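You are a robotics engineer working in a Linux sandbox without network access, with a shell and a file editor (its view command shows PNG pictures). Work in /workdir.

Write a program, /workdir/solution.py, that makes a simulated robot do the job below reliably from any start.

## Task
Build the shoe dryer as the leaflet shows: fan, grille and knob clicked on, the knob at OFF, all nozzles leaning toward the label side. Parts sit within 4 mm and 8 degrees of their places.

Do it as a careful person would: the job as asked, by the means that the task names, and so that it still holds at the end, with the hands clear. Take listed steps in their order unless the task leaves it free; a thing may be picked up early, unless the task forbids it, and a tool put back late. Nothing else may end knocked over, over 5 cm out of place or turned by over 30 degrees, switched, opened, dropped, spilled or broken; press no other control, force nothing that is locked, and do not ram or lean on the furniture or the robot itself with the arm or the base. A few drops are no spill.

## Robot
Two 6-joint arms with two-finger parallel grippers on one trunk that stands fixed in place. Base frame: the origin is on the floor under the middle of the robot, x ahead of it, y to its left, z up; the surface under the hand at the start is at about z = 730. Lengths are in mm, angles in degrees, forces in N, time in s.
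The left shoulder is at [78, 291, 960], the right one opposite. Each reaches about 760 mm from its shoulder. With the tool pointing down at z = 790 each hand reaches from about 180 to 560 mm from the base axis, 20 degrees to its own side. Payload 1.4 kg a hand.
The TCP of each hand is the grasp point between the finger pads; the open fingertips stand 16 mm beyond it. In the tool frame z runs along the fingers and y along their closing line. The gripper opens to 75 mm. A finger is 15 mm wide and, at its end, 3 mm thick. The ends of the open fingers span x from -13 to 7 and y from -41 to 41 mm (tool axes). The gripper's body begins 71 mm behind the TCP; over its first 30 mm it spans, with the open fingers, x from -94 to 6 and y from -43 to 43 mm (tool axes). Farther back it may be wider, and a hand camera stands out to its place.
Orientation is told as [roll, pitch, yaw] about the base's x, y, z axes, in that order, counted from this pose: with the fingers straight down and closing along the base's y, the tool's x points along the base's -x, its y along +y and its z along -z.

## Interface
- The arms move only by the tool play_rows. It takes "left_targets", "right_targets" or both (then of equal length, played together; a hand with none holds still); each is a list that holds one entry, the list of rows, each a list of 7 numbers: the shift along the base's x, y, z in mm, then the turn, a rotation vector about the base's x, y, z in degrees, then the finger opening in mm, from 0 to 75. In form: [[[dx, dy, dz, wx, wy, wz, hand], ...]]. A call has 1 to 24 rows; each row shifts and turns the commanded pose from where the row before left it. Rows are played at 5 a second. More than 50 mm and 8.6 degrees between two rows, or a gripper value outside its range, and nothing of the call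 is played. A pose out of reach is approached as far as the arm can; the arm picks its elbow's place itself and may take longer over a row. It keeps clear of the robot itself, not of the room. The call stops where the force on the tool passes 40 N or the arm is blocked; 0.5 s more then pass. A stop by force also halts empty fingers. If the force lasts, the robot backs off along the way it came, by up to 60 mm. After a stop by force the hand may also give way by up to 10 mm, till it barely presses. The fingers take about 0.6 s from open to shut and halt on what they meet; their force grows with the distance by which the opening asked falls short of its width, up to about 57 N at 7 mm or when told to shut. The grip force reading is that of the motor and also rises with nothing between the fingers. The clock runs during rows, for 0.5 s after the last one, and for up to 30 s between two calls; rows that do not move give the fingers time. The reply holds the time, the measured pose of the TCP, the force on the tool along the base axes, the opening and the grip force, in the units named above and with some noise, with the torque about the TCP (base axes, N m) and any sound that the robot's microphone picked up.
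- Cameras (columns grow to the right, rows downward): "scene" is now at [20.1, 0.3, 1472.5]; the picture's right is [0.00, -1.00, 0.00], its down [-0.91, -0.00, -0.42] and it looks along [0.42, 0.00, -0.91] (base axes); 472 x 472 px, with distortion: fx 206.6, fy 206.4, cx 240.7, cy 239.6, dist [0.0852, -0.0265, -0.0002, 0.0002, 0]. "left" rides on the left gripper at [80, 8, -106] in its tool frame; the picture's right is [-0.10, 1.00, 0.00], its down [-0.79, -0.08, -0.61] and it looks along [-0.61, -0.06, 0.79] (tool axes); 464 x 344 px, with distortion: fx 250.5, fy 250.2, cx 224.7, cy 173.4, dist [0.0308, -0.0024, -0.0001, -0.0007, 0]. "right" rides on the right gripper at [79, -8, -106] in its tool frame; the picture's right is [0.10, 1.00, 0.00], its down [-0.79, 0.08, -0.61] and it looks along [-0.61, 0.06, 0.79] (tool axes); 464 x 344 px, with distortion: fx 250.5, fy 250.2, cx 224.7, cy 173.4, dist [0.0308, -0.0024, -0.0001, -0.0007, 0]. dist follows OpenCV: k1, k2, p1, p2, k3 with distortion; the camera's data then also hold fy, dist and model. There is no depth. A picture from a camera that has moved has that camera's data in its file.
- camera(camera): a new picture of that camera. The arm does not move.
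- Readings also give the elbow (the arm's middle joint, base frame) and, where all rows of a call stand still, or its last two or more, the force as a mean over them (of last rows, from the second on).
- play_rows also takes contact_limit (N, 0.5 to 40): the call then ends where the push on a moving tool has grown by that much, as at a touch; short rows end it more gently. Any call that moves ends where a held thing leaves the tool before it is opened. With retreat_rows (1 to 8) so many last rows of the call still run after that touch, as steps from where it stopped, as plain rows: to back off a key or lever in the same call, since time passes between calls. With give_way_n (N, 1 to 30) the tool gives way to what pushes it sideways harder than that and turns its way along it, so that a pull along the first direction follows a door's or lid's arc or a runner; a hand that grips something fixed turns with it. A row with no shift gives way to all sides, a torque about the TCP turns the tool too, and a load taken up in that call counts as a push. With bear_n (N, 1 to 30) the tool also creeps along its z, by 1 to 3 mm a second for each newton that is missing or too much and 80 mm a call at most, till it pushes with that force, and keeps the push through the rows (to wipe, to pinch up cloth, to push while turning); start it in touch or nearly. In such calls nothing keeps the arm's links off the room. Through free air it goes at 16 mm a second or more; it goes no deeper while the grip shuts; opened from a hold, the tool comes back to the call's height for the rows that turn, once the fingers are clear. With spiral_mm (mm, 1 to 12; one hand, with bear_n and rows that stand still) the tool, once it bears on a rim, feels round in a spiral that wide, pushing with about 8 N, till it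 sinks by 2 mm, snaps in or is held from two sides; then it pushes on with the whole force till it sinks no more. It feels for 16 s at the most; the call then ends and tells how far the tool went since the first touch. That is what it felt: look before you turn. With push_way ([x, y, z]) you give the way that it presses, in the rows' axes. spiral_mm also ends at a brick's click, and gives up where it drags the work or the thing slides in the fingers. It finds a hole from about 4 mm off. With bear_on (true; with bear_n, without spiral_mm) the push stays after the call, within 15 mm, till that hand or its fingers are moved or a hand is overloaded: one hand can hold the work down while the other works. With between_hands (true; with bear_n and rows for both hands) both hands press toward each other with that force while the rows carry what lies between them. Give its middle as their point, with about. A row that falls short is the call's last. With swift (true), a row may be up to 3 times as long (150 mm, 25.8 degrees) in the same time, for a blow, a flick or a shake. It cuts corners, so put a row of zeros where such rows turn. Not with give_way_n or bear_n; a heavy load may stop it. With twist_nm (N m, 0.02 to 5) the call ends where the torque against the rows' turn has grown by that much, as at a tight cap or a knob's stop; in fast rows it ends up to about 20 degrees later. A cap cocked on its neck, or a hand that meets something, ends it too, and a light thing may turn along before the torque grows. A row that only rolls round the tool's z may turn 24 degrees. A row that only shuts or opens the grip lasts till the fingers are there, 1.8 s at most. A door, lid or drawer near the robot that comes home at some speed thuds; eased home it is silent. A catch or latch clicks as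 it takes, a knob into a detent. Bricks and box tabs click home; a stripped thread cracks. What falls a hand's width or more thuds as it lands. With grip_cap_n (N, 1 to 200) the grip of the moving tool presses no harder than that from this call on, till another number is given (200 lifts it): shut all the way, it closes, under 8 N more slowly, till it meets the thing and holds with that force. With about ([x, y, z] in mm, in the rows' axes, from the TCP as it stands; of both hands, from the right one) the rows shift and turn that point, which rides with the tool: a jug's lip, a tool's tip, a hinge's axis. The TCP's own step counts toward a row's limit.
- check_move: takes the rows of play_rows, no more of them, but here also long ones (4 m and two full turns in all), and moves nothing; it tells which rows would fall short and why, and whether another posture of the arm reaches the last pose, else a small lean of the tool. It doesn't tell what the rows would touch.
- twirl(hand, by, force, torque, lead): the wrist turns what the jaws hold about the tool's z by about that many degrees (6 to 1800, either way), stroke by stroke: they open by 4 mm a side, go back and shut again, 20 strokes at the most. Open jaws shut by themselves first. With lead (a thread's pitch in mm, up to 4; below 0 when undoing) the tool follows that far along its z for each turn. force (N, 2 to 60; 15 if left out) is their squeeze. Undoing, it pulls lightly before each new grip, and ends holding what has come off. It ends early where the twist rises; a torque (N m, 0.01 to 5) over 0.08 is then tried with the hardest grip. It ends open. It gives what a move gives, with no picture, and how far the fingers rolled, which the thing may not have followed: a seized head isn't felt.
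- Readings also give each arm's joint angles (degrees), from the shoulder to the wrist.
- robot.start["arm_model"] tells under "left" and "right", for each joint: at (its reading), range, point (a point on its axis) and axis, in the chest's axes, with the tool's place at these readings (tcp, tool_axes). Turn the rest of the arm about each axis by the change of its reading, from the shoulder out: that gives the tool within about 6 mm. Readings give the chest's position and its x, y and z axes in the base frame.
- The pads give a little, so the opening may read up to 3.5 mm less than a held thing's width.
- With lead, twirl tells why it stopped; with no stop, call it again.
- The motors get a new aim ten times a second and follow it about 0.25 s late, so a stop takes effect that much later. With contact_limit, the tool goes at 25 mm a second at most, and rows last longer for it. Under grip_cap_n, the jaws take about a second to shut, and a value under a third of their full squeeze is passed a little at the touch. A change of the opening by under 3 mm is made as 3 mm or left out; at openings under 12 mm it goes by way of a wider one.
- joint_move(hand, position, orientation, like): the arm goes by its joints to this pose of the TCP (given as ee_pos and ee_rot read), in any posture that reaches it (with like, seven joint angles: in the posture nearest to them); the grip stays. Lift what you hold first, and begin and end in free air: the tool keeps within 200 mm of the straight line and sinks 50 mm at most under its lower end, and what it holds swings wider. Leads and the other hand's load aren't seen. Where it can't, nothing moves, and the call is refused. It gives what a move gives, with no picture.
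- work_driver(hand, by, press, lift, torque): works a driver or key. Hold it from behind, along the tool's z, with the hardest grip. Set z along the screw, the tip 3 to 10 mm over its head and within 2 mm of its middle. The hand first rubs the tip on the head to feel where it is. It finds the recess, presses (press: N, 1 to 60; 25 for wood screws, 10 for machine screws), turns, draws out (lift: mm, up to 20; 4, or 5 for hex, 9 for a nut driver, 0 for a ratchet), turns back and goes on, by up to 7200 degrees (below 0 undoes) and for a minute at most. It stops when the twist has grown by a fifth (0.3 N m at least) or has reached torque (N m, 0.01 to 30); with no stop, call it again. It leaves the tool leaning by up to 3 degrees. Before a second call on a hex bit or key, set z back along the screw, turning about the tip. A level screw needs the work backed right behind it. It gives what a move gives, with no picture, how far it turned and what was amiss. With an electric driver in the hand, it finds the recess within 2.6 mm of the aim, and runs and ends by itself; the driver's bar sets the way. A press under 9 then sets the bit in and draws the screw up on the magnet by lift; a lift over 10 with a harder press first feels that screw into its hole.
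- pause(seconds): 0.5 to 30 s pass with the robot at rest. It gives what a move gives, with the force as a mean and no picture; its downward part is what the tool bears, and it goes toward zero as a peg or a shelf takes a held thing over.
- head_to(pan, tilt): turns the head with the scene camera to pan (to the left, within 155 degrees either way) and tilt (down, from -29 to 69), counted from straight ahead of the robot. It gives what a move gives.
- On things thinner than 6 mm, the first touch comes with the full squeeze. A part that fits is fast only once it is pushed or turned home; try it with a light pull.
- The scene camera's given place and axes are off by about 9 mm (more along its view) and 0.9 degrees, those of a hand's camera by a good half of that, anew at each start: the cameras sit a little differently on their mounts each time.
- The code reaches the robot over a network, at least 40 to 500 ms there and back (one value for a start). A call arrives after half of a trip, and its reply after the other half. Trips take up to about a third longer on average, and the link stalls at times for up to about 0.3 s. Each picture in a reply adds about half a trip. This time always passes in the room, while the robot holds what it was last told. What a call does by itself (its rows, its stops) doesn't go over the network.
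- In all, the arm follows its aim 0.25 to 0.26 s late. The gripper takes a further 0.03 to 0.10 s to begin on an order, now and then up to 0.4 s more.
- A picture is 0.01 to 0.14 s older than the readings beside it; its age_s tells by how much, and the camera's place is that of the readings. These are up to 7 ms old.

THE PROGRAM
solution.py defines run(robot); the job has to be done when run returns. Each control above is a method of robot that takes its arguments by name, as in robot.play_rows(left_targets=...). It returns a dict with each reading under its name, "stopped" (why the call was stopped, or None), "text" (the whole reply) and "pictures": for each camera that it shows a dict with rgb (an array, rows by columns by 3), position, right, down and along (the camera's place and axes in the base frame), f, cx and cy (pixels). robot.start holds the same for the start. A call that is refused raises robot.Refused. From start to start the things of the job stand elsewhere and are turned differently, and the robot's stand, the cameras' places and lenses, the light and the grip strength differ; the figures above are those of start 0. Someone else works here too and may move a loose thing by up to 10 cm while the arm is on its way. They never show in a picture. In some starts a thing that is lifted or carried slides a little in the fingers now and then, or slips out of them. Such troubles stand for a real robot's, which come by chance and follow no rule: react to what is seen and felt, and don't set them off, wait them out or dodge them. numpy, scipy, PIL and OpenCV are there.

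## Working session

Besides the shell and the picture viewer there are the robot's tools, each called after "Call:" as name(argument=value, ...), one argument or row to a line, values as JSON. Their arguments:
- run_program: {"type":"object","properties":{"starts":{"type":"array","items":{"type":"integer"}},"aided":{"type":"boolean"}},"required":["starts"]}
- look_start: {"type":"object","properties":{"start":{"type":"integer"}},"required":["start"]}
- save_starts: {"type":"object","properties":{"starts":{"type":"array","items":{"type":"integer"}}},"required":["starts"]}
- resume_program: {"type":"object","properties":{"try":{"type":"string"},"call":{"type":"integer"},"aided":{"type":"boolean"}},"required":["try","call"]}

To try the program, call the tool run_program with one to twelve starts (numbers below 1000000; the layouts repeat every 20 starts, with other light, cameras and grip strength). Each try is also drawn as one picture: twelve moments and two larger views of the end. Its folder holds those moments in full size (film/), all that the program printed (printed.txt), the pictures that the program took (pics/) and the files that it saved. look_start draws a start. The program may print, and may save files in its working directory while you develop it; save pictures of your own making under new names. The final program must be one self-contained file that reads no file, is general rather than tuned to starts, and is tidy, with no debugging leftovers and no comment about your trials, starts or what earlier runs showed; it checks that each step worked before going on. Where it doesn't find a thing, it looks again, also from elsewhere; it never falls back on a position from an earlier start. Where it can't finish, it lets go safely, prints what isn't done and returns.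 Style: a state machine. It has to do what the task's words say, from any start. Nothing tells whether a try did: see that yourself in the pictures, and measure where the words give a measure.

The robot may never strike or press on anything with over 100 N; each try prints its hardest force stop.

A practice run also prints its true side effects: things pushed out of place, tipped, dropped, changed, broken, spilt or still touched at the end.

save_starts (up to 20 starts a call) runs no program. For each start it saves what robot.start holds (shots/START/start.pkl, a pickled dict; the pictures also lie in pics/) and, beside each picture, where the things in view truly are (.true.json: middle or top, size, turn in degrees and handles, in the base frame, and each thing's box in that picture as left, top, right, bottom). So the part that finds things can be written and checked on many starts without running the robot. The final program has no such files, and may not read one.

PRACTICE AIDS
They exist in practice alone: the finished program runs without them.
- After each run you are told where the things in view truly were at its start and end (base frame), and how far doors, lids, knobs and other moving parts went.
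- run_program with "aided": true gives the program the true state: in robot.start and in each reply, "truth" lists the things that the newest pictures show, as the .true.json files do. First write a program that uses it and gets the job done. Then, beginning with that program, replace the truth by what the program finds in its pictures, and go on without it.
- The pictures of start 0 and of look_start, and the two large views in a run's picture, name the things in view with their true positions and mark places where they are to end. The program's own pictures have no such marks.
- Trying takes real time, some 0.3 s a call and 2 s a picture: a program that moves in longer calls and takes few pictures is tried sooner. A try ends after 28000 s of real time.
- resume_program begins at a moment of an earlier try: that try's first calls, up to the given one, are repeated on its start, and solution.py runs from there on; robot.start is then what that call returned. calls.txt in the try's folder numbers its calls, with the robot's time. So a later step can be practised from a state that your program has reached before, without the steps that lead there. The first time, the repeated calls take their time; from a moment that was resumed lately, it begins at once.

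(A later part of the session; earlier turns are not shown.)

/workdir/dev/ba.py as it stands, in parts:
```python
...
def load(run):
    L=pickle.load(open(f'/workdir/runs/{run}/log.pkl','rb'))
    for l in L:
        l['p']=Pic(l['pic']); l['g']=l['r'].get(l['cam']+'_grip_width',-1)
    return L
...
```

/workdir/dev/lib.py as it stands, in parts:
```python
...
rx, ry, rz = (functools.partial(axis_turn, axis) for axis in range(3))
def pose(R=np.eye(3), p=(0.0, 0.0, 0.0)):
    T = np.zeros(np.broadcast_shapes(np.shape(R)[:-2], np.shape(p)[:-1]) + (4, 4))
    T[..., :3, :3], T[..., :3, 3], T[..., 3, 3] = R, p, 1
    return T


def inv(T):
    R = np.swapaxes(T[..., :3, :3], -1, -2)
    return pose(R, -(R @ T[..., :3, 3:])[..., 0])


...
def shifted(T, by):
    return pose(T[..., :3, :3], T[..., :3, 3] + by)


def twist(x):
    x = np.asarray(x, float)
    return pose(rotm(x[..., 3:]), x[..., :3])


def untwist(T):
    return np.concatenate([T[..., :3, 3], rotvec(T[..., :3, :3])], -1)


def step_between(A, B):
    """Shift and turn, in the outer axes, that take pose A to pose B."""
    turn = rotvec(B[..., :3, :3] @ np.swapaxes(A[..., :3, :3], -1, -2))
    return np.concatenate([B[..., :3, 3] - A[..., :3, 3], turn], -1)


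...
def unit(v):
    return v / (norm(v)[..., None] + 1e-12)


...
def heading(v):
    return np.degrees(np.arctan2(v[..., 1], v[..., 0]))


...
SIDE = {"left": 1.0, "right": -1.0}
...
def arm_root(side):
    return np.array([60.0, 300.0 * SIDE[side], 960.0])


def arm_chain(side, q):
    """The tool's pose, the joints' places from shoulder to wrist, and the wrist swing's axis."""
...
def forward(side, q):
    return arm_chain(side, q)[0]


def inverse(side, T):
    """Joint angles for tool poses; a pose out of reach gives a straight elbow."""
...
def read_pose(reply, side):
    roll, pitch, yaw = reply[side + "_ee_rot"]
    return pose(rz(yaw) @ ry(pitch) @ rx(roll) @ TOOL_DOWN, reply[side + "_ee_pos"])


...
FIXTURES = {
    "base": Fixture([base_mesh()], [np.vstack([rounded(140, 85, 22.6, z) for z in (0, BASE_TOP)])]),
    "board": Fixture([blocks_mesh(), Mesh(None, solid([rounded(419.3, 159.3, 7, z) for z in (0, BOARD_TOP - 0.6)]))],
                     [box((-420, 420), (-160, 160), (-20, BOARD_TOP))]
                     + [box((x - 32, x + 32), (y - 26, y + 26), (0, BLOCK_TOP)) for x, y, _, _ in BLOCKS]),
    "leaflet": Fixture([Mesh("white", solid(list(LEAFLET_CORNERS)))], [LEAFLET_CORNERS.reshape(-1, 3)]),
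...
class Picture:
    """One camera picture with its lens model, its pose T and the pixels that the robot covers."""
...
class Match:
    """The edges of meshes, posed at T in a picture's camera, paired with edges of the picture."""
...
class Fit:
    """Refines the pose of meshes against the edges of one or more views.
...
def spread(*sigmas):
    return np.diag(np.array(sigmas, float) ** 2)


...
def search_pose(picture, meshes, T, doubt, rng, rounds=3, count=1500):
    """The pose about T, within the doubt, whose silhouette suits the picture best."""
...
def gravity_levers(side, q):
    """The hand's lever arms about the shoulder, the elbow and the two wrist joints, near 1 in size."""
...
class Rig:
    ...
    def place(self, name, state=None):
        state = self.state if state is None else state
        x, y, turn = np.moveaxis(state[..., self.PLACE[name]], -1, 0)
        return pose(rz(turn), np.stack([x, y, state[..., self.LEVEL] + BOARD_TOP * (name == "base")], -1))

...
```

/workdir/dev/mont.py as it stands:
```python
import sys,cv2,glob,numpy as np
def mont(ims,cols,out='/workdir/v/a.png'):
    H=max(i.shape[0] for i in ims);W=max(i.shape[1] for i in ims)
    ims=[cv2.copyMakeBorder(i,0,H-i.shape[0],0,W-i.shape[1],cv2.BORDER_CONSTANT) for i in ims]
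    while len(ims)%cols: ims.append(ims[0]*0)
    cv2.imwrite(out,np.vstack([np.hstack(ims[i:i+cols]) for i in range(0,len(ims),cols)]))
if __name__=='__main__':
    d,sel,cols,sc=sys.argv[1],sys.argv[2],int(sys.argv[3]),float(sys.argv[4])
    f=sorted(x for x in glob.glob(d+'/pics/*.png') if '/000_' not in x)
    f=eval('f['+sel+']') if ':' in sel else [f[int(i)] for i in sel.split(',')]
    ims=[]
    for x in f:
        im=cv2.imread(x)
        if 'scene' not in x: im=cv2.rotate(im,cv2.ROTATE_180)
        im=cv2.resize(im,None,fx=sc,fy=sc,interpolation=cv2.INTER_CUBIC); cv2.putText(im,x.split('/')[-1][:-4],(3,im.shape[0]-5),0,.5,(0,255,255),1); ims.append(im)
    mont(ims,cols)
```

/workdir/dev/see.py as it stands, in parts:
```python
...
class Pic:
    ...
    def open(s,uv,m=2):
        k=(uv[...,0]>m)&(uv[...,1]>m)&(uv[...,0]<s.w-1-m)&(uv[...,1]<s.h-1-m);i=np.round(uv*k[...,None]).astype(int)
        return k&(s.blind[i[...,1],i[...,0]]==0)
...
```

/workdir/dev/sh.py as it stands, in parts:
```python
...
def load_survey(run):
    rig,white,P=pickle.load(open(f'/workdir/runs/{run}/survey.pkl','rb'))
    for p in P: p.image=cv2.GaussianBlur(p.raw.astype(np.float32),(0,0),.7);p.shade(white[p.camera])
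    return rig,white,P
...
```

```bash
cd /workdir/dev; cat > t14.py <<'E'
from sh import *
def truth(s):
    th=[]
    for c in ('scene','left','right'):
        for t in json.load(open(f'/workdir/shots/{s%20}/pics/000_{c}.true.json'))['things']:
            if not any(u['name']==t['name'] and u['centre']==t['centre'] for u in th): th.append(t)
    return th
def about(c):
    A=np.eye(6);A[:3,3:]=np.radians(np.array([[0,-c[2],c[1]],[c[2],0,-c[0]],[-c[1],c[0],0]]));return A
if __name__=='__main__':
  ALL={}
  for run in ('012_start3','012_start8','012_start16','012_start19'):
    rig,white,P=load_survey(run);rng=np.random.default_rng(0);O=[]
    for i,p in enumerate(P):
        for n in ('base','board'):
            T=inv(p.T)@rig.place(n);ms=FIXTURES[n].meshes[:1];oth=[(FIXTURES['base'].meshes[0],inv(p.T)@rig.place('base'))] if n=='board' else []
            M=Match(p,ms,T,2,oth)
            if len(M.points)<(80 if n=='board' else 120) and p.camera!='scene': continue
            A=about(M.points.mean(0));D=A@spread(4,4,4,.7,.7,.7)@A.T
            f=Fit([(p,np.eye(4),oth,.01)],ms,search_pose(p,ms,T,D,rng),D,(8,6,4,3,2,2),T)
            f=Fit([(p,np.eye(4),oth,.01)],ms,f.T,D*9,(2,2))
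            if f.quality>.6: O.append(dict(cam=p.camera,q=p.joints,n=n,T=f.T,D=f.doubt,told=p.told,i=i))
    print(run,len(O),rig.state[:10],rig.state[16:26],rig.state[32:38]);ALL[run]=(O,rig.mount,rig.state,truth(int(run.split('start')[1])))
  pickle.dump(ALL,open('free.pkl','wb'))
E
python3 t14.py
cat > t15.py <<'E'
from t14 import *
from scipy.optimize import least_squares
ALL=pickle.load(open('free.pkl','rb'))
# per arm: off6 sag4 root6 tooltwist6 scale6 links(4)
NA=32
def arm(side,q,a):
    off=a[:6]+np.pad(a[6:10]*gravity_levers(side,q),[(0,0),(1,1)])+a[22:28]*(q-[0,30,80,60,0,0])/100
    T,pl,_=arm_chain(side,q+off);T=shifted(T,a[28]*unit(pl[1]-pl[0])+a[29]*unit(pl[2]-pl[1])+a[30]*unit(pl[3]-pl[2]))
    R=pose(p=arm_root(side));return R@twist(a[10:16])@inv(R)@T@twist(a[16:22])
def solve(run,use,verbose=False):
    O,mount,st,th=ALL[run];O=[o for o in O if o['cam']!='scene']
    tb=[t for t in th if 'base' in t['name']][0];to=[t for t in th if 'board' in t['name']][0]
    F0={'base':pose(rz(tb['yaw']),tb['centre'][:2]+[740]),'board':pose(rz(to['yaw']),to['centre'][:2]+[730])}
    sd=np.r_[[3]*6,[.6]*4,[8]*3,[2]*3,[2]*3,[.5]*3,[1.5]*6,[2]*4];on=np.zeros(NA);on[:10]=1
    for k,sl in dict(rootp=slice(10,13),rootr=slice(13,16),tool=slice(16,22),scale=slice(22,28),links=slice(28,32)).items():
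        if k in use: on[sl]=1
    sd=sd*on+1e-4
    fsd=np.tile([.4,.4,1.5 if 'z' in use else .1,*([.5 if 'tilt' in use else .001]*2),.4],2)*1.0
    if 'free' in use: fsd[[0,1,6,7]]=20;fsd[[5,11]]=3
    S=np.r_[sd,sd,fsd]
    for o in O:
        Ti=inv(o['T']);o['A']=about(Ti[:3,3]+150*Ti[:3,2]);o['W']=np.linalg.inv(np.linalg.cholesky(o['D']+o['A']@spread(*[.5]*3,*[.12]*3)@o['A'].T))
    G=[(h,n,[o for o in O if o['cam']==h and o['n']==n]) for h in SIDE for n in F0];G=[(h,n,np.array([o['q'] for o in g]),np.array([o['T'] for o in g]),np.array([o['W'] for o in g]),g) for h,n,g in G if g]
    def res(u,full=False):
        x=u*S;r=[]
        for h,n,q,T,W,g in G:
            a=x[:NA] if h=='left' else x[NA:2*NA];f=x[2*NA:][:6] if n=='base' else x[2*NA+6:]
            e=untwist(inv(T)@inv(arm(h,q,a)@mount[h])@F0[n]@twist(f));r.append(np.einsum('nij,nj->ni',W,e))
            if full:
                for o,ee,rr in zip(g,e,r[-1]): print(h[0],n,o['q'].round(0),np.linalg.solve(o['A'],ee),(rr@rr).round(1))
        return np.r_[np.vstack(r).ravel(),u]
    s=least_squares(res,np.zeros(len(S)),loss='soft_l1',f_scale=2);x=s.x*S;n=len(O)*6
    print(run,use,'chi',np.mean(s.fun[:n]**2).round(2),'cost',round(s.cost))
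    if verbose:
        for a in (x[:NA],x[NA:2*NA]): print('   ',*[a[sl] for sl in (slice(0,6),slice(6,10),slice(10,16),slice(16,22),slice(22,28),slice(28,31)) if abs(a[sl]).max()>.01])
        print('   ',x[2*NA:])
    if verbose>1: res(s.x,True)
if __name__=='__main__':
  for run in ALL:
    solve(run,[],1)
    for u in (['free'],['z'],['z','tilt'],['z','rootr'],['z','rootp'],['z','tool'],['z','scale'],['z','links']): solve(run,u)
    solve(run,['z','rootr','rootp','tool','scale','links'],1)
E
time python3 t15.py
```

```text
012_start3 45 [ 4.07 -1.53  0.41  1.52 -2.11 -2.6   0.79  0.36  0.5   0.46] [ 2.5  -1.4  -0.86 -4.47  0.92 -1.17  1.14  0.16  0.25  0.36] [-3.49 -5.35 13.22  0.06 -1.69 -3.24]
012_start8 41 [-0.1  -1.48 -0.44  0.97 -0.44  2.61  0.87  0.82  0.86  0.13] [-0.75 -1.21  0.18  2.16  0.54 -0.36  0.84  0.1   0.78  0.24] [  1.6    4.8  -12.11  -0.     0.57   1.02]
012_start16 50 [ 0.42 -1.93 -0.08 -0.05 -0.38  0.55  1.37  0.6   0.54 -0.31] [-1.06 -2.1   0.83 -0.83  2.21 -1.02  1.07  0.58  0.68  0.02] [ 3.03  0.37 -5.84  0.05 -0.56 -0.48]
012_start19 54 [-0.06 -1.42  0.44  0.7   2.57  2.09  0.83  0.24  0.43  0.21] [-0.14 -1.36  0.61 -0.53  1.79  0.56  0.82 -0.12  0.5  -0.17] [  3.25   4.73 -20.6   -0.17  -0.09  -0.42]
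012_start3 [] chi 5.92 cost 661
    [ 3.2  -0.94  0.14  1.61 -2.1  -2.45] [0.68 0.25 0.49 0.74]
    [ 1.69 -2.8   0.77 -4.55  1.13 -1.19] [ 1.75 -0.19  0.69  1.47]
    [-20.42   4.34   0.11  -0.     0.     2.39 -17.49   4.94  -0.07  -0.     0.     2.23]
012_start3 ['free'] chi 4.82 cost 384
012_start3 ['z'] chi 5.56 cost 651
012_start3 ['z', 'tilt'] chi 3.49 cost 548
012_start3 ['z', 'rootr'] chi 3.29 cost 569
012_start3 ['z', 'rootp'] chi 4.31 cost 361
012_start3 ['z', 'tool'] chi 3.9 cost 554
012_start3 ['z', 'scale'] chi 6.27 cost 592
012_start3 ['z', 'links'] chi 4.95 cost 584
012_start3 ['z', 'rootr', 'rootp', 'tool', 'scale', 'links'] chi 1.4 cost 140
    [ 0.63  0.26 -0.62  2.46 -2.19 -2.33] [ 0.25 -0.03  0.57  0.  ] [ 6.69 -1.53 -4.95 -0.07 -0.63  0.28] [-0.94  1.28 -0.89  0.08 -0.09  0.  ] [-0.05  1.16  0.89  0.35 -0.91 -0.05] [-0.58 -0.63 -1.38]
    [-0.3   0.75 -2.71 -2.77  1.62 -1.43] [ 0.09 -0.14  0.96  0.01] [-23.44  -3.92  -9.84  -0.6   -1.1   -0.13] [-1.27  0.86  0.23  0.12 -0.29 -0.  ] [-0.19  1.72  1.3   1.25 -0.6  -0.1 ] [ 0.18 -1.76 -0.24]
    [ 0.09 -0.03  0.81 -0.    0.    0.19 -0.1   0.06 -0.32  0.   -0.    0.08]
012_start8 [] chi 3.66 cost 383
    [ 0.23 -2.16 -0.19  0.67 -0.54  2.62] [1.3  1.26 0.7  0.86]
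    [-0.45 -0.46  0.41  2.    0.55 -0.34] [ 0.63 -0.56  0.96  0.58]
    [-6.64 -0.39  0.22 -0.    0.   -0.38  0.23 -6.91 -0.16  0.   -0.   -0.06]
012_start8 ['free'] chi 3.42 cost 306
012_start8 ['z'] chi 3.39 cost 360
012_start8 ['z', 'tilt'] chi 2.21 cost 304
012_start8 ['z', 'rootr'] chi 2.14 cost 241
012_start8 ['z', 'rootp'] chi 2.91 cost 271
012_start8 ['z', 'tool'] chi 2.4 cost 287
012_start8 ['z', 'scale'] chi 2.7 cost 304
012_start8 ['z', 'links'] chi 3.13 cost 348
012_start8 ['z', 'rootr', 'rootp', 'tool', 'scale', 'links'] chi 0.92 cost 106
    [ 0.26  1.    0.14  0.39 -0.77  2.7 ] [0.23 0.3  0.55 0.11] [ 2.12 -0.12 -1.14  0.09 -1.25  0.12] [-0.98  0.69 -1.58  0.08 -0.27 -0.1 ] [-0.03  0.21  0.29  0.39 -0.48 -0.09] [ 0.35 -0.19 -2.47]
    [-0.08  0.9  -1.8   3.6   0.64 -0.34] [0.23 0.27 1.38 0.12] [ 8.56 -2.06 -7.77  0.17 -1.27 -0.04] [-0.62 -0.69  0.28  0.07 -0.11  0.04] [-0.38  2.09  1.53  1.59 -1.16 -0.14] [-1.2   0.06 -0.39]
    [ 0.04 -0.15  0.57  0.    0.   -0.17 -0.15 -0.06 -0.28  0.   -0.    0.21]
012_start16 [] chi 5.47 cost 473
    [ 0.55 -2.34 -0.14 -0.04 -0.56  0.34] [ 2.01  0.74  0.47 -0.45]
    [-1.2  -2.16  0.22 -0.64  2.34 -1.  ] [1.49 1.02 0.54 0.63]
    [-0.34 -1.03  0.07 -0.   -0.   -0.05 -0.16 -2.4  -0.07 -0.    0.   -0.04]
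012_start16 ['free'] chi 5.52 cost 456
012_start16 ['z'] chi 5.4 cost 470
012_start16 ['z', 'tilt'] chi 3.69 cost 324
012_start16 ['z', 'rootr'] chi 3.47 cost 262
012_start16 ['z', 'rootp'] chi 5.34 cost 439
012_start16 ['z', 'tool'] chi 4.46 cost 406
012_start16 ['z', 'scale'] chi 5.27 cost 459
012_start16 ['z', 'links'] chi 5.23 cost 461
012_start16 ['z', 'rootr', 'rootp', 'tool', 'scale', 'links'] chi 2.88 cost 195
    [ 0.17  0.72 -0.62  0.25 -0.75  0.69] [0.32 0.2  0.35 0.02] [-0.62  1.8  -2.95  0.25 -1.41  0.08] [ 0.06 -0.79  0.39  0.08 -0.1   0.02] [-0.32  0.63  0.31 -0.73 -0.4   0.02] [-1.17 -0.27 -2.16]
    [-0.7   0.36 -0.03  0.09  2.88 -1.27] [0.21 0.06 0.4  0.3 ] [ 0.28 -3.48 -4.17 -0.12 -1.39 -0.31] [ 0.16  0.23  0.2   0.26 -0.28  0.02] [ 0.13  0.82  0.18 -0.89 -0.68 -0.07] [-0.1  -0.32 -0.58]
    [ 0.03 -0.01  0.67 -0.   -0.    0.01 -0.04  0.01 -0.41  0.    0.   -0.  ]
012_start19 [] chi 2.16 cost 282
    [-0.22 -0.31 -0.67  1.21  2.41  1.96] [0.45 0.29 0.47 0.15]
    [-0.53 -1.57  0.41 -0.45  1.84  0.63] [1.01 0.2  0.58 0.12]
    [-1.93 -1.09  0.17 -0.    0.    0.12 -1.93 -1.99 -0.16  0.    0.    0.09]
012_start19 ['free'] chi 2.03 cost 243
012_start19 ['z'] chi 2.1 cost 274
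012_start19 ['z', 'tilt'] chi 1.53 cost 237
012_start19 ['z', 'rootr'] chi 1.39 cost 190
012_start19 ['z', 'rootp'] chi 1.93 cost 231
012_start19 ['z', 'tool'] chi 1.73 cost 241
012_start19 ['z', 'scale'] chi 2.0 cost 255
012_start19 ['z', 'links'] chi 1.99 cost 259
012_start19 ['z', 'rootr', 'rootp', 'tool', 'scale', 'links'] chi 0.85 cost 109
    [-0.53  0.2  -0.44  1.5   2.46  2.37] [ 0.42 -0.12  0.68  0.04] [ 5.27  0.75 -3.1  -0.12 -0.71 -0.23] [ 1.11 -0.44 -0.64  0.08 -0.12 -0.04] [-0.14  0.94  0.92  0.59 -0.81 -0.07] [-0.14  0.15 -1.  ]
    [-0.41  0.57 -0.37 -0.24  2.07  0.51] [ 0.08  0.25  0.86 -0.07] [ 0.2  -2.28 -2.03 -0.27 -0.9  -0.18] [ 0.95  0.89 -0.59  0.13 -0.13 -0.06] [-0.04  0.72  0.33  0.65 -1.66 -0.16] [ 0.17 -0.56 -0.33]
    [-0.01 -0.01  0.44 -0.   -0.    0.03  0.   -0.   -0.26  0.    0.    0.04]
real	1m19.310s
user	2m11.268s
sys	0m0.192s
```

```bash
cd /workdir/dev; python3 - <<'E'
from sh import *
for s in range(20):
    d=pickle.load(open(f'/workdir/shots/{s}/start.pkl','rb'));m=d['arm_model'];p=Picture('scene',d['pictures']['scene'])
    print(s,d['chest position'],d['chest axes'][0],m['left']['point'][0],m['right']['point'][0],d['head pan, tilt'],p.told[:3,3].round(1),heading(p.told[:3,2]).round(1),(inverse('left',read_pose(d,'left'))-np.array(d['left_joint angles'])[[0,1,3,4,5,6]]*[-1,1,1,1,1,1]).round(1)[:4])
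E
```

```text
0 [0.1, -0.0, 960.1] [1.0, 0.0004, 0.0] [60.0, 300.0, -40.9] [60.0, -300.0, -40.9] [0.2, 65.0] [  20.1    0.3 1472.5] 0.2 [ 0.1 -0.  -0.   0. ]
1 [-0.1, -0.1, 960.0] [1.0, 0.0, 0.0] [60.0, 300.0, -40.9] [60.0, -300.0, -40.9] [7.5, 62.1] [  23.6    9.2 1475.9] 7.5 [-0.   0.1 -0.   0.1]
2 [0.0, -0.1, 959.9] [1.0, 0.0004, 0.0] [60.0, 300.0, -40.9] [60.0, -300.0, -40.9] [-2.8, 65.3] [  19.6   -3.3 1472. ] -2.8 [0.1 0.  0.  0.1]
3 [-0.1, -0.0, 960.1] [1.0, 0.0, 0.0] [60.0, 300.0, -40.9] [60.0, -300.0, -40.9] [-8.9, 59.5] [  26.8  -11.4 1479.1] -8.9 [ 0.  -0.   0.1 -0.1]
4 [-0.0, 0.1, 960.0] [1.0, 0.0, 0.0] [60.0, 300.0, -40.9] [60.0, -300.0, -40.9] [-6.8, 61.3] [  24.7   -8.5 1476.8] -6.8 [-0.  0.  0. -0.]
5 [0.0, -0.0, 960.0] [1.0, 0.0004, 0.0] [60.0, 300.0, -40.9] [60.0, -300.0, -40.9] [-2.5, 60.8] [  25.9   -3.1 1477.5] -2.5 [ 0.1  0.  -0.1  0. ]
6 [-0.1, 0.2, 960.1] [1.0, 0.0004, 0.0] [60.0, 300.0, -40.9] [60.0, -300.0, -40.9] [7.5, 61.3] [  24.6    9.3 1476.8] 7.6 [-0. -0. -0.  0.]
7 [-0.1, -0.0, 960.1] [1.0, 0.0, 0.0] [60.0, 300.0, -40.9] [60.0, -300.0, -40.9] [-3.6, 62.7] [  23.9   -4.4 1474. ] -3.6 [-0.  -0.  -0.  -0.1]
8 [0.0, -0.0, 960.0] [1.0, 0.0, 0.0] [60.0, 300.0, -40.9] [60.0, -300.0, -40.9] [-7.3, 56.1] [  31.4   -9.9 1483.6] -7.3 [-0.1  0.1 -0.1  0.1]
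9 [-0.0, 0.1, 959.9] [1.0, 0.0, 0.0] [60.0, 300.0, -40.9] [60.0, -300.0, -40.9] [-0.3, 58.1] [  29.5   -0.3 1481. ] -0.3 [-0.  0. -0.  0.]
10 [0.0, -0.1, 959.9] [1.0, 0.0, 0.0] [60.0, 300.0, -40.9] [60.0, -300.0, -40.9] [-12.6, 54.9] [  31.7  -17.4 1485.3] -12.6 [ 0.   0.1 -0.   0.1]
11 [-0.0, -0.1, 959.9] [1.0, 0.0, 0.0] [60.0, 300.0, -40.9] [60.0, -300.0, -40.9] [-4.9, 61.0] [  25.5   -6.2 1477.2] -4.9 [ 0.   0.1 -0.1  0. ]
12 [0.1, -0.0, 959.8] [1.0, 0.0, 0.0] [60.0, 300.0, -40.9] [60.0, -300.0, -40.9] [-8.9, 60.4] [  25.7  -11.3 1478.1] -8.9 [ 0.   0.  -0.   0.1]
13 [0.1, -0.1, 960.0] [1.0, 0.0004, 0.0] [60.0, 300.0, -40.9] [60.0, -300.0, -40.9] [2.7, 54.7] [  33.8    3.7 1485.6] 2.7 [ 0.  -0.1  0.1 -0.1]
14 [-0.0, -0.1, 960.0] [1.0, 0.0, 0.0] [60.0, 300.0, -40.9] [60.0, -300.0, -40.9] [-6.9, 63.4] [  21.8   -8.2 1474.3] -6.9 [ 0.   0.1 -0.1  0.1]
15 [-0.0, -0.1, 960.1] [1.0, 0.0, 0.0] [60.0, 300.0, -40.9] [60.0, -300.0, -40.9] [8.0, 62.8] [  22.6    9.6 1474.9] 8.0 [0.  0.1 0.  0. ]
16 [-0.2, -0.1, 960.1] [1.0, 0.0, 0.0] [60.0, 300.0, -40.9] [60.0, -300.0, -40.9] [1.9, 63.9] [  21.6    2.2 1473.7] 1.9 [ 0.   0.  -0.1  0.1]
17 [-0.1, -0.1, 960.0] [1.0, 0.0004, 0.0] [60.0, 300.0, -40.9] [60.0, -300.0, -40.9] [-7.5, 58.5] [  28.4   -9.8 1480.4] -7.5 [ 0. -0. -0.  0.]
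18 [-0.2, 0.0, 960.0] [1.0, 0.0, 0.0] [60.0, 300.0, -40.9] [60.0, -300.0, -40.9] [-6.2, 61.1] [  25.2   -7.7 1477.2] -6.2 [ 0.   0.  -0.1  0.1]
19 [0.0, -0.1, 960.1] [1.0, 0.0, 0.0] [60.0, 300.0, -40.9] [60.0, -300.0, -40.9] [-2.3, 54.1] [  34.4   -3.2 1486.4] -2.3 [ 0.   0.  -0.1 -0. ]
```

```bash
cd /workdir/dev; cat > t16.py <<'E'
from t14 import *
ALL=pickle.load(open('free.pkl','rb'))
for run in ('012_start3','012_start8'):
    O,mount,st,th=ALL[run]
    tb=[t for t in th if 'base' in t['name']][0];B=pose(rz(tb['yaw']),tb['centre'][:2]+[740])
    for o in O:
        if o['n']=='base' and o['cam']!='scene':
            T=B@inv(o['T'])@inv(mount[o['cam']]);R=forward(o['cam'],o['q'])
            print(run[-2:],o['cam'][0],o['q'].round(0),step_between(R,T).round(1),(inverse(o['cam'],T)-o['q']).round(1))
E
python3 t16.py
```

```text
t3 l [-43.  42.  59.  54.  14.  15.] [ 2.3  9.1 -3.8  1.   2.5 -2.5] [ 1.5  1.2 -1.8  2.3 -2.4 -3.3]
t3 l [-44.  44.  59.  55.  16. -79.] [ 3.5  3.2 -6.4  0.9  2.9 -2.4] [ 1.2  1.8 -2.9  3.  -2.5 -3. ]
t3 l [-28.  38.  72.  44. -14.  86.] [-2.   7.  -3.9  0.1  1.3 -2.3] [ 1.1  1.1 -1.2  2.2 -1.9 -3. ]
t3 l [-23.  20.  92.  64. -20.   5.] [ 1.2  3.5  0.7 -1.2  1.2 -1.6] [ 1.1  1.2 -1.3  1.7 -1.8 -2.8]
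t3 l [  0.  50.  40.  75. -18. -13.] [-0.   5.3  0.3 -1.7  1.2 -1.7] [ 1.2  4.1 -7.4  5.5 -2.3 -2.6]
t3 l [-20.  -9. 126.  36.  10.  18.] [-3.3  3.3 -2.8 -0.1  2.  -2.1] [ 1.2  0.6 -0.3  1.1 -2.2 -2.7]
t3 l [-28.  43.  56.  60. -12. -25.] [ 3.   7.5 -1.3 -0.3  1.7 -1.9] [ 1.4  2.1 -3.5  3.4 -2.  -2.8]
t3 l [-27.  56.  37.  69. -14.  79.] [-0.7  9.4 -2.4 -0.3  1.5 -1.9] [ 1.3  1.8 -2.9  3.1 -1.9 -2.9]
t3 l [-35.  22.  88.  38.   0.  41.] [ 0.5  9.  -4.2  0.9  1.8 -2.2] [ 1.5  1.  -1.2  2.2 -2.2 -3. ]
t3 l [-61.  25.  86.  67.  21.  -7.] [ 5.1  7.8 -1.3  1.3  2.9 -1.4] [ 1.9  0.7 -0.8  1.5 -2.  -3.4]
t3 l [-10.   2. 113.  56.  -2.  -6.] [-0.1  1.6 -0.1 -1.5  1.6 -2. ] [ 1.2  1.2 -1.2  1.5 -2.2 -3. ]
t3 l [ -16.   51.   44.   68.    7. -110.] [-1.1  1.3 -6.  -0.9  2.3 -1.9] [ 0.8  1.6 -2.6  2.7 -2.2 -2.1]
t3 l [-28.  27.  88.  61.  20. -88.] [ 2.5  2.1 -6.1 -0.9  3.4 -1.7] [ 1.3  1.7 -2.1  2.1 -2.5 -3. ]
t3 r [34. 38. 65. 57. -8. 11.] [-7.  11.   4.6  3.8 -4.  -1.2] [ 1.4 -5.5  8.8 -8.3 -0.2 -2.7]
t3 r [ 28.  60.  27.  89.  -8. -84.] [-9.6  4.8  0.   2.7 -4.7 -1.7] [  1.  -14.1  26.5 -17.4  -0.2  -2.8]
t3 r [ 40.  57.  38.  83. -17.  97.] [-11.7   5.6  -2.2   4.2  -3.6  -2. ] [  1.2  -8.9  16.8 -12.4   0.6  -3.4]
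t3 r [ 20.   8. 109.  58.  11. -25.] [-2.8  8.1  3.1  2.3 -5.2 -1.7] [ 1.4 -5.5  5.3 -6.  -0.2 -3.2]
t3 r [ 4. 53. 39. 77. -0. -4.] [-3.7 -0.5  3.9  1.5 -5.8 -1.7] [ -0.5 -10.8  18.7 -13.8   0.9  -1.5]
t3 r [ 38.  37.  68.  57. -19.   7.] [-7.9 11.   3.   4.1 -3.9 -1.3] [ 1.5 -5.   7.9 -7.5 -0.3 -3.1]
t3 r [ 12.  44.  53.  69.  23. -15.] [-4.   2.2  6.1  1.8 -4.9 -1.5] [  0.1  -8.   12.7 -10.6   0.2  -2. ]
t3 r [  17.   53.   45.   76.   14. -107.] [-3.6 -2.2  6.5  1.9 -4.6 -1.8] [ -0.2  -9.   15.7 -12.1   0.3  -1.8]
t3 r [ 36.  -9. 127.  44.  -3. -14.] [-7.2 12.6  6.1  3.9 -4.2 -1.5] [ 3.1 -5.1  3.7 -4.  -1.1 -4.6]
t3 r [ -6.  12. 100.  69.   7.  15.] [-0.6 -0.5  0.3  0.4 -6.2 -2. ] [-0.9 -5.9  6.  -6.4  1.1 -1.1]
t3 r [-15.  51.  39.  81.   0.  49.] [-5.7 -5.7  4.3  0.3 -6.1 -1.7] [ -1.5 -10.4  17.6 -13.    1.9  -0.6]
t3 r [ 6. 36. 70. 56.  3. 86.] [-5.9 -0.8  8.5  2.4 -5.4 -1.5] [-0.5 -6.8 10.4 -9.2  1.4 -1.5]
t8 l [-45.  51.  44.  61.  15.  18.] [-1.   2.7 -4.2 -0.2  1.   2.6] [ 0.3  0.6 -0.4  1.1  0.1  2.6]
t8 l [-42.  55.  37.  65.   5. -94.] [-3.3  4.4 -6.  -0.1  1.8  2.6] [ 0.2  0.9 -1.1  1.6 -0.3  2.8]
t8 l [-30.  41.  66.  46. -15.  84.] [-0.5  3.6 -3.4  0.5  1.9  2.8] [ 0.1 -0.1  0.5  0.8  0.7  2.7]
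t8 l [-47.  17.  95.  58.   5.  -9.] [-1.9  2.6 -1.8  0.2  1.   3.4] [ 0.5  0.4 -0.2  0.9 -0.   3. ]
t8 l [  5.   8. 108.  58. -20.   6.] [-1.2 -0.3  3.8 -1.2  1.6  2.9] [ 0.8  0.2 -0.7  1.3 -0.8  2.4]
t8 l [ -6.  50.  41.  72. -10. -40.] [-5.3  2.9  1.4 -1.3  1.6  3.2] [ 0.7  0.1 -0.7  1.5 -0.6  2.9]
t8 l [ -9.  25.  85.  59.  -4. -78.] [-6.2  0.7  0.1 -1.2  1.3  3.4] [ 0.3 -0.1 -0.2  1.1 -0.7  3.3]
t8 l [-40.  57.  28.  70.   3.  21.] [-0.4  2.6 -3.   0.1  1.4  2.9] [ 0.3  2.  -3.5  2.8  0.2  2.7]
t8 l [-41.  33.  71.  44.   4.  -6.] [-2.1  4.4 -4.  -0.4  1.6  2.6] [ 0.5  0.1  0.3  0.8 -0.   2.5]
t8 l [-30.  53.  42.  63. -11.  96.] [-0.   5.1 -3.5  0.2  1.7  2.9] [ 0.3 -0.5  1.4  0.2  0.3  2.6]
t8 l [-45.  -2. 118.  40.   2.   7.] [-2.2  3.5 -2.5 -0.1  1.4  2.9] [ 0.5  0.   0.4  0.6 -0.   2.6]
t8 l [-10.  37.  70.  81.  -3.  24.] [ 1.6 -1.1  2.6  0.2  0.6  3.4] [ 0.4  0.6 -1.5  1.3 -0.3  3. ]
t8 l [-25.  45.  54.  59.  15. -79.] [-2.4  3.5 -5.6 -1.6  1.6  2.4] [ 0.7  1.1 -1.7  1.9 -1.4  2.4]
t8 l [ -4.  13. 102.  48.  -9. -40.] [-4.8 -2.  -0.8 -1.7  1.3  2.8] [ 0.3 -0.1  0.1  0.6 -0.9  2.9]
t8 r [25. 48. 43. 72. -3. -8.] [-0.7 -6.1 -2.7 -0.7  2.2 -0.1] [-0.7  2.8 -4.7  4.2  0.4  0.5]
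t8 r [ 28.  26.  85.  42.  -8. -17.] [-0.  -8.  -5.  -0.8  2.3 -0.1] [-1.1  1.4 -1.6  2.4  0.7  0.8]
t8 r [30. 44. 55. 67. -3. 90.] [-0.7 -6.7 -4.8 -0.8  2.3 -0.4] [-0.8  2.  -3.   3.4  0.5  0.3]
t8 r [ 15.  35.  78.  75.  19. -65.] [ 1.9 -4.4  0.5 -0.8  1.8 -0.3] [-0.6  1.8 -2.8  3.  -0.3  0.3]
t8 r [-15.  -1. 117.  52.  13.  11.] [-0.3  2.1 -0.9  1.5  1.7 -0.3] [-0.2  1.7 -1.4  1.7  0.9 -0.3]
t8 r [-9. 61. 24. 79. 21. 70.] [-7.4  1.1 -5.9  1.3  2.2 -0.5] [-0.3  0.9 -0.7  2.1  0.9 -0.4]
t8 r [22. 35. 67. 57.  2. -2.] [-0.4 -6.5 -1.7 -0.8  2.5 -0.2] [-0.8  2.3 -3.7  4.1  0.3  0.6]
t8 r [32. 51. 44. 75. -7. 85.] [-0.3 -7.2 -4.7 -0.8  2.3 -0.4] [-0.8  2.5 -3.9  3.8  0.5  0.3]
t8 r [ 13.  35.  78.  50.  19. -99.] [-1.2 -4.7 -4.3 -0.4  2.6 -0.1] [-0.6  1.8 -2.6  3.6  0.3  0.5]
t8 r [ 21.   1. 112.  56.   9.   5.] [-1.3 -6.  -1.1 -0.6  1.8 -0.6] [-1.1  1.  -0.8  1.7  0.2  0.5]
t8 r [-5. 33. 71. 52. 11. 88.] [-1.5 -0.  -6.7  1.4  2.5 -0.2] [-0.4  2.3 -3.1  3.3  1.1 -0.2]
t8 r [  2.   2. 117.  35.  -0. 100.] [-0.6 -2.3 -7.8  1.4  2.3 -0.1] [-1.1  1.9 -1.4  1.8  1.7  0.4]
```

```bash
cd /workdir/dev; cat > t17.py <<'E'
from t14 import *
ALL=pickle.load(open('free.pkl','rb'))
GR=dict(off=(6,3),sag=(4,.6),rootp=(3,12),rootr=(3,1),toolp=(3,1.5),toolr=(3,.3),scale=(6,1.5),links=(3,2),lash=(3,.3),rollsag=(1,.3),j1sag=(1,.5),quad=(6,1.5))
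SL={};o=0
for k,(n,s) in GR.items(): SL[k]=slice(o,o+n);o+=n
NA=o
def arm(side,q,a):
    g=gravity_levers(side,q);T0=forward(side,q);rl=T0[:,2,1]
    dq=(q-[0,30,80,60,0,0])/100
    off=a[SL['off']]+np.pad(a[SL['sag']]*g,[(0,0),(1,1)])+a[SL['scale']]*dq+a[SL['quad']]*dq**2
    off[:,3:5]+=a[SL['lash']][:2]*np.tanh(g[:,2:]*8);off[:,5]+=a[SL['lash']][2]*np.tanh(rl*8)+a[SL['rollsag']]*rl
    T,pl,_=arm_chain(side,q+off);l=a[SL['links']];T=shifted(T,l[0]*unit(pl[1]-pl[0])+l[1]*unit(pl[2]-pl[1])+l[2]*unit(pl[3]-pl[2]))
    R=pose(p=arm_root(side));return R@twist(np.r_[a[SL['rootp']],a[SL['rootr']]])@inv(R)@T@twist(np.r_[a[SL['toolp']],a[SL['toolr']]])
def build(run):
    O,mount,st,th=ALL[run];O=[o for o in O if o['cam']!='scene']
    tb=[t for t in th if 'base' in t['name']][0];to=[t for t in th if 'board' in t['name']][0]
    F0={'base':pose(rz(tb['yaw']),tb['centre'][:2]+[740]),'board':pose(rz(to['yaw']),to['centre'][:2]+[730])}
    for o in O:
        Ti=inv(o['T']);o['A']=about(Ti[:3,3]+150*Ti[:3,2]);o['W']=np.linalg.inv(np.linalg.cholesky(o['D']+o['A']@spread(*[.4]*3,*[.1]*3)@o['A'].T))
    G=[(h,n,[o for o in O if o['cam']==h and o['n']==n]) for h in SIDE for n in F0];G=[(h,n,np.array([o['q'] for o in g]),np.array([o['T'] for o in g]),np.array([o['W'] for o in g]),g) for h,n,g in G if g]
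    def res(x):
        r=[]
        for h,n,q,T,W,g in G:
            a=x[:NA] if h=='left' else x[NA:2*NA];f=x[2*NA:][:6] if n=='base' else x[2*NA+6:]
            r.append(np.einsum('nij,nj->ni',W,untwist(inv(T)@inv(arm(h,q,a)@mount[h])@F0[n]@twist(f))))
        return np.vstack(r).ravel()
    x=np.zeros(2*NA+12);S=sds(['off','sag','rootp','rootr'])
    for it in range(3):
        r=res(x);J=np.array([(res(x+e*.01)-r)/.01 for e in np.eye(len(x))]).T;y=J@x-r;w=np.ones(len(y)) if it==0 else np.repeat(1/np.maximum(1,(r.reshape(-1,6)**2).sum(1)/30),6)
        x=np.linalg.solve(J.T@(J*w[:,None])+np.diag(1/S**2),J.T@(w*y))
    return J*w[:,None]**.5,y*w**.5
def sds(use,f=(.4,.4,.7,.001,.001,.4)):
    a=np.concatenate([np.full(n,s if k in use else 1e-4) for k,(n,s) in GR.items()]);return np.r_[a,a,f,f]
D={r:build(r) for r in ALL}
def ev(use,show=False,**kw):
    S=sds(use,**kw);out=[]
    for r,(J,y) in D.items():
        H=J.T@J+np.diag(1/S**2);x=np.linalg.solve(H,J.T@y);chi=((J@x-y)**2);out.append((chi.sum()+((x/S)**2).sum()+np.linalg.slogdet(H)[1]+2*np.log(S).sum(),chi.mean()))
        if show:
            for a in (x[:NA],x[NA:2*NA]): print('  ',*[f'{k}{a[SL[k]].round(1)}' for k in use])
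            print('     ',x[2*NA:].round(1))
    out=np.array(out);print(use,kw,out[:,0].sum().round(),out[:,1])
b=['off','sag','rootp']
ev(b)
for k in GR:
    if k not in b: ev(b+[k])
ev(b,f=(.4,.4,.7,.5,.5,.4))
b+=['rootr']
for k in GR:
    if k not in b: ev(b+[k])
ev(b,f=(.4,.4,.7,.5,.5,.4))
ev(b+['toolp','toolr','lash'],True)
E
time python3 t17.py
```

```text
['off', 'sag', 'rootp'] {} 4790.0 [4.51 3.58 4.02 2.28]
['off', 'sag', 'rootp', 'rootr'] {} 2833.0 [2.34 1.98 1.31 1.38]
['off', 'sag', 'rootp', 'toolp'] {} 4151.0 [3.44 2.7  3.55 1.89]
['off', 'sag', 'rootp', 'toolr'] {} 4059.0 [2.97 2.67 3.32 2.1 ]
['off', 'sag', 'rootp', 'scale'] {} 4575.0 [3.79 2.95 3.82 2.06]
['off', 'sag', 'rootp', 'links'] {} 4572.0 [4.24 3.34 3.77 2.06]
['off', 'sag', 'rootp', 'lash'] {} 4696.0 [4.44 3.41 3.78 2.08]
['off', 'sag', 'rootp', 'rollsag'] {} 4780.0 [4.51 3.54 3.96 2.27]
['off', 'sag', 'rootp', 'j1sag'] {} 4790.0 [4.51 3.58 4.02 2.28]
['off', 'sag', 'rootp', 'quad'] {} 4621.0 [3.94 3.42 3.76 2.02]
['off', 'sag', 'rootp'] {'f': (0.4, 0.4, 0.7, 0.5, 0.5, 0.4)} 2871.0 [2.36 2.02 1.33 1.38]
['off', 'sag', 'rootp', 'rootr', 'toolp'] {} 2464.0 [1.61 1.44 1.23 1.05]
['off', 'sag', 'rootp', 'rootr', 'toolr'] {} 2537.0 [1.72 1.5  1.07 1.23]
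['off', 'sag', 'rootp', 'rootr', 'scale'] {} 2772.0 [2.   1.68 1.21 1.15]
['off', 'sag', 'rootp', 'rootr', 'links'] {} 2776.0 [2.21 1.93 1.25 1.26]
['off', 'sag', 'rootp', 'rootr', 'lash'] {} 2793.0 [2.22 1.85 1.28 1.26]
['off', 'sag', 'rootp', 'rootr', 'rollsag'] {} 2831.0 [2.32 1.94 1.3  1.37]
['off', 'sag', 'rootp', 'rootr', 'j1sag'] {} 2833.0 [2.34 1.98 1.31 1.38]
['off', 'sag', 'rootp', 'rootr', 'quad'] {} 2759.0 [1.95 1.77 1.15 1.27]
['off', 'sag', 'rootp', 'rootr'] {'f': (0.4, 0.4, 0.7, 0.5, 0.5, 0.4)} 2845.0 [2.32 1.96 1.29 1.37]
   off[ 0.9 -0.2  0.5  1.7 -2.3 -2.4] sag[ 0.5 -0.2  0.3 -0.3] rootp[ 5.9 -1.9 -2.1] rootr[-0.1 -0.7  0.1] toolp[-0.8  1.5 -0.7] toolr[ 0.  -0.1 -0. ] lash[0.2 0.3 0. ]
   off[-0.4 -0.4 -0.3 -3.9  1.7 -1.4] sag[ 0.9 -1.   0.1 -0.1] rootp[-23.5  -4.2  -6.1] rootr[-0.5 -1.2 -0. ] toolp[-1.2  1.2  0.3] toolr[ 0.2 -0.3 -0. ] lash[0.2 0.1 0.1]
      [ 0.1 -0.1  0.7 -0.   0.   0.2 -0.1  0.1 -0.7  0.  -0.   0.1]
   off[ 0.4  0.8  0.2  0.4 -0.8  2.8] sag[0.4 0.5 0.1 0.2] rootp[ 1.9 -0.2  0.9] rootr[ 0.1 -1.3  0. ] toolp[-0.8  0.8 -1.7] toolr[ 0.1 -0.2 -0.1] lash[0.2 0.1 0.1]
   off[-0.1 -0.3  0.1  3.2  0.6 -0.4] sag[ 1.  -0.8  0.7  0.3] rootp[ 9.9 -1.7 -8.5] rootr[ 0.1 -1.2 -0. ] toolp[-0.6 -0.5 -0.7] toolr[ 0.  -0.1  0. ] lash[0.2 0.1 0.1]
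      [-0.  -0.2  0.5  0.   0.  -0.1 -0.2 -0.  -0.4  0.  -0.   0.3]
   off[ 0.2  0.1  0.5 -0.4 -0.7  0.8] sag[ 0.7 -0.1  0.9 -0.1] rootp[ 0.4  1.5 -0.6] rootr[ 0.2 -1.5  0. ] toolp[ 0.5 -0.5 -0.3] toolr[ 0.1 -0.1  0. ] lash[-0.   0.1  0.1]
   off[-0.8  0.3  1.  -0.9  2.9 -1.3] sag[ 0.5 -0.2  0.7  0.8] rootp[-0.1 -4.   0.1] rootr[-0.1 -1.4 -0.1] toolp[ 0.4  0.1 -0.3] toolr[ 0.3 -0.3  0. ] lash[ 0.  -0.1  0. ]
      [ 0.  -0.   0.5 -0.  -0.   0.  -0.   0.  -0.5  0.   0.   0. ]
   off[-0.6 -0.   0.3  0.9  2.5  2.3] sag[ 0.5 -0.1  0.2  0.7] rootp[ 5.8  0.1 -0.8] rootr[-0.2 -0.7 -0.1] toolp[ 1.3 -0.4 -1.3] toolr[ 0.1 -0.1 -0. ] lash[ 0.2 -0.   0. ]
   off[-0.6 -0.1  0.6 -0.5  2.1  0.5] sag[ 0.6 -0.4  0.4  0.2] rootp[ 0.  -1.8 -1.3] rootr[-0.3 -0.9 -0.1] toolp[ 1.   1.  -1.1] toolr[ 0.1 -0.1 -0. ] lash[0.2 0.2 0.1]
      [-0.  -0.1  0.4 -0.   0.   0.   0.   0.1 -0.4  0.  -0.   0. ]
['off', 'sag', 'rootp', 'rootr', 'toolp', 'toolr', 'lash'] {} 2349.0 [1.32 1.24 1.02 0.89]
real	0m2.827s
user	0m4.180s
sys	0m0.056s
```

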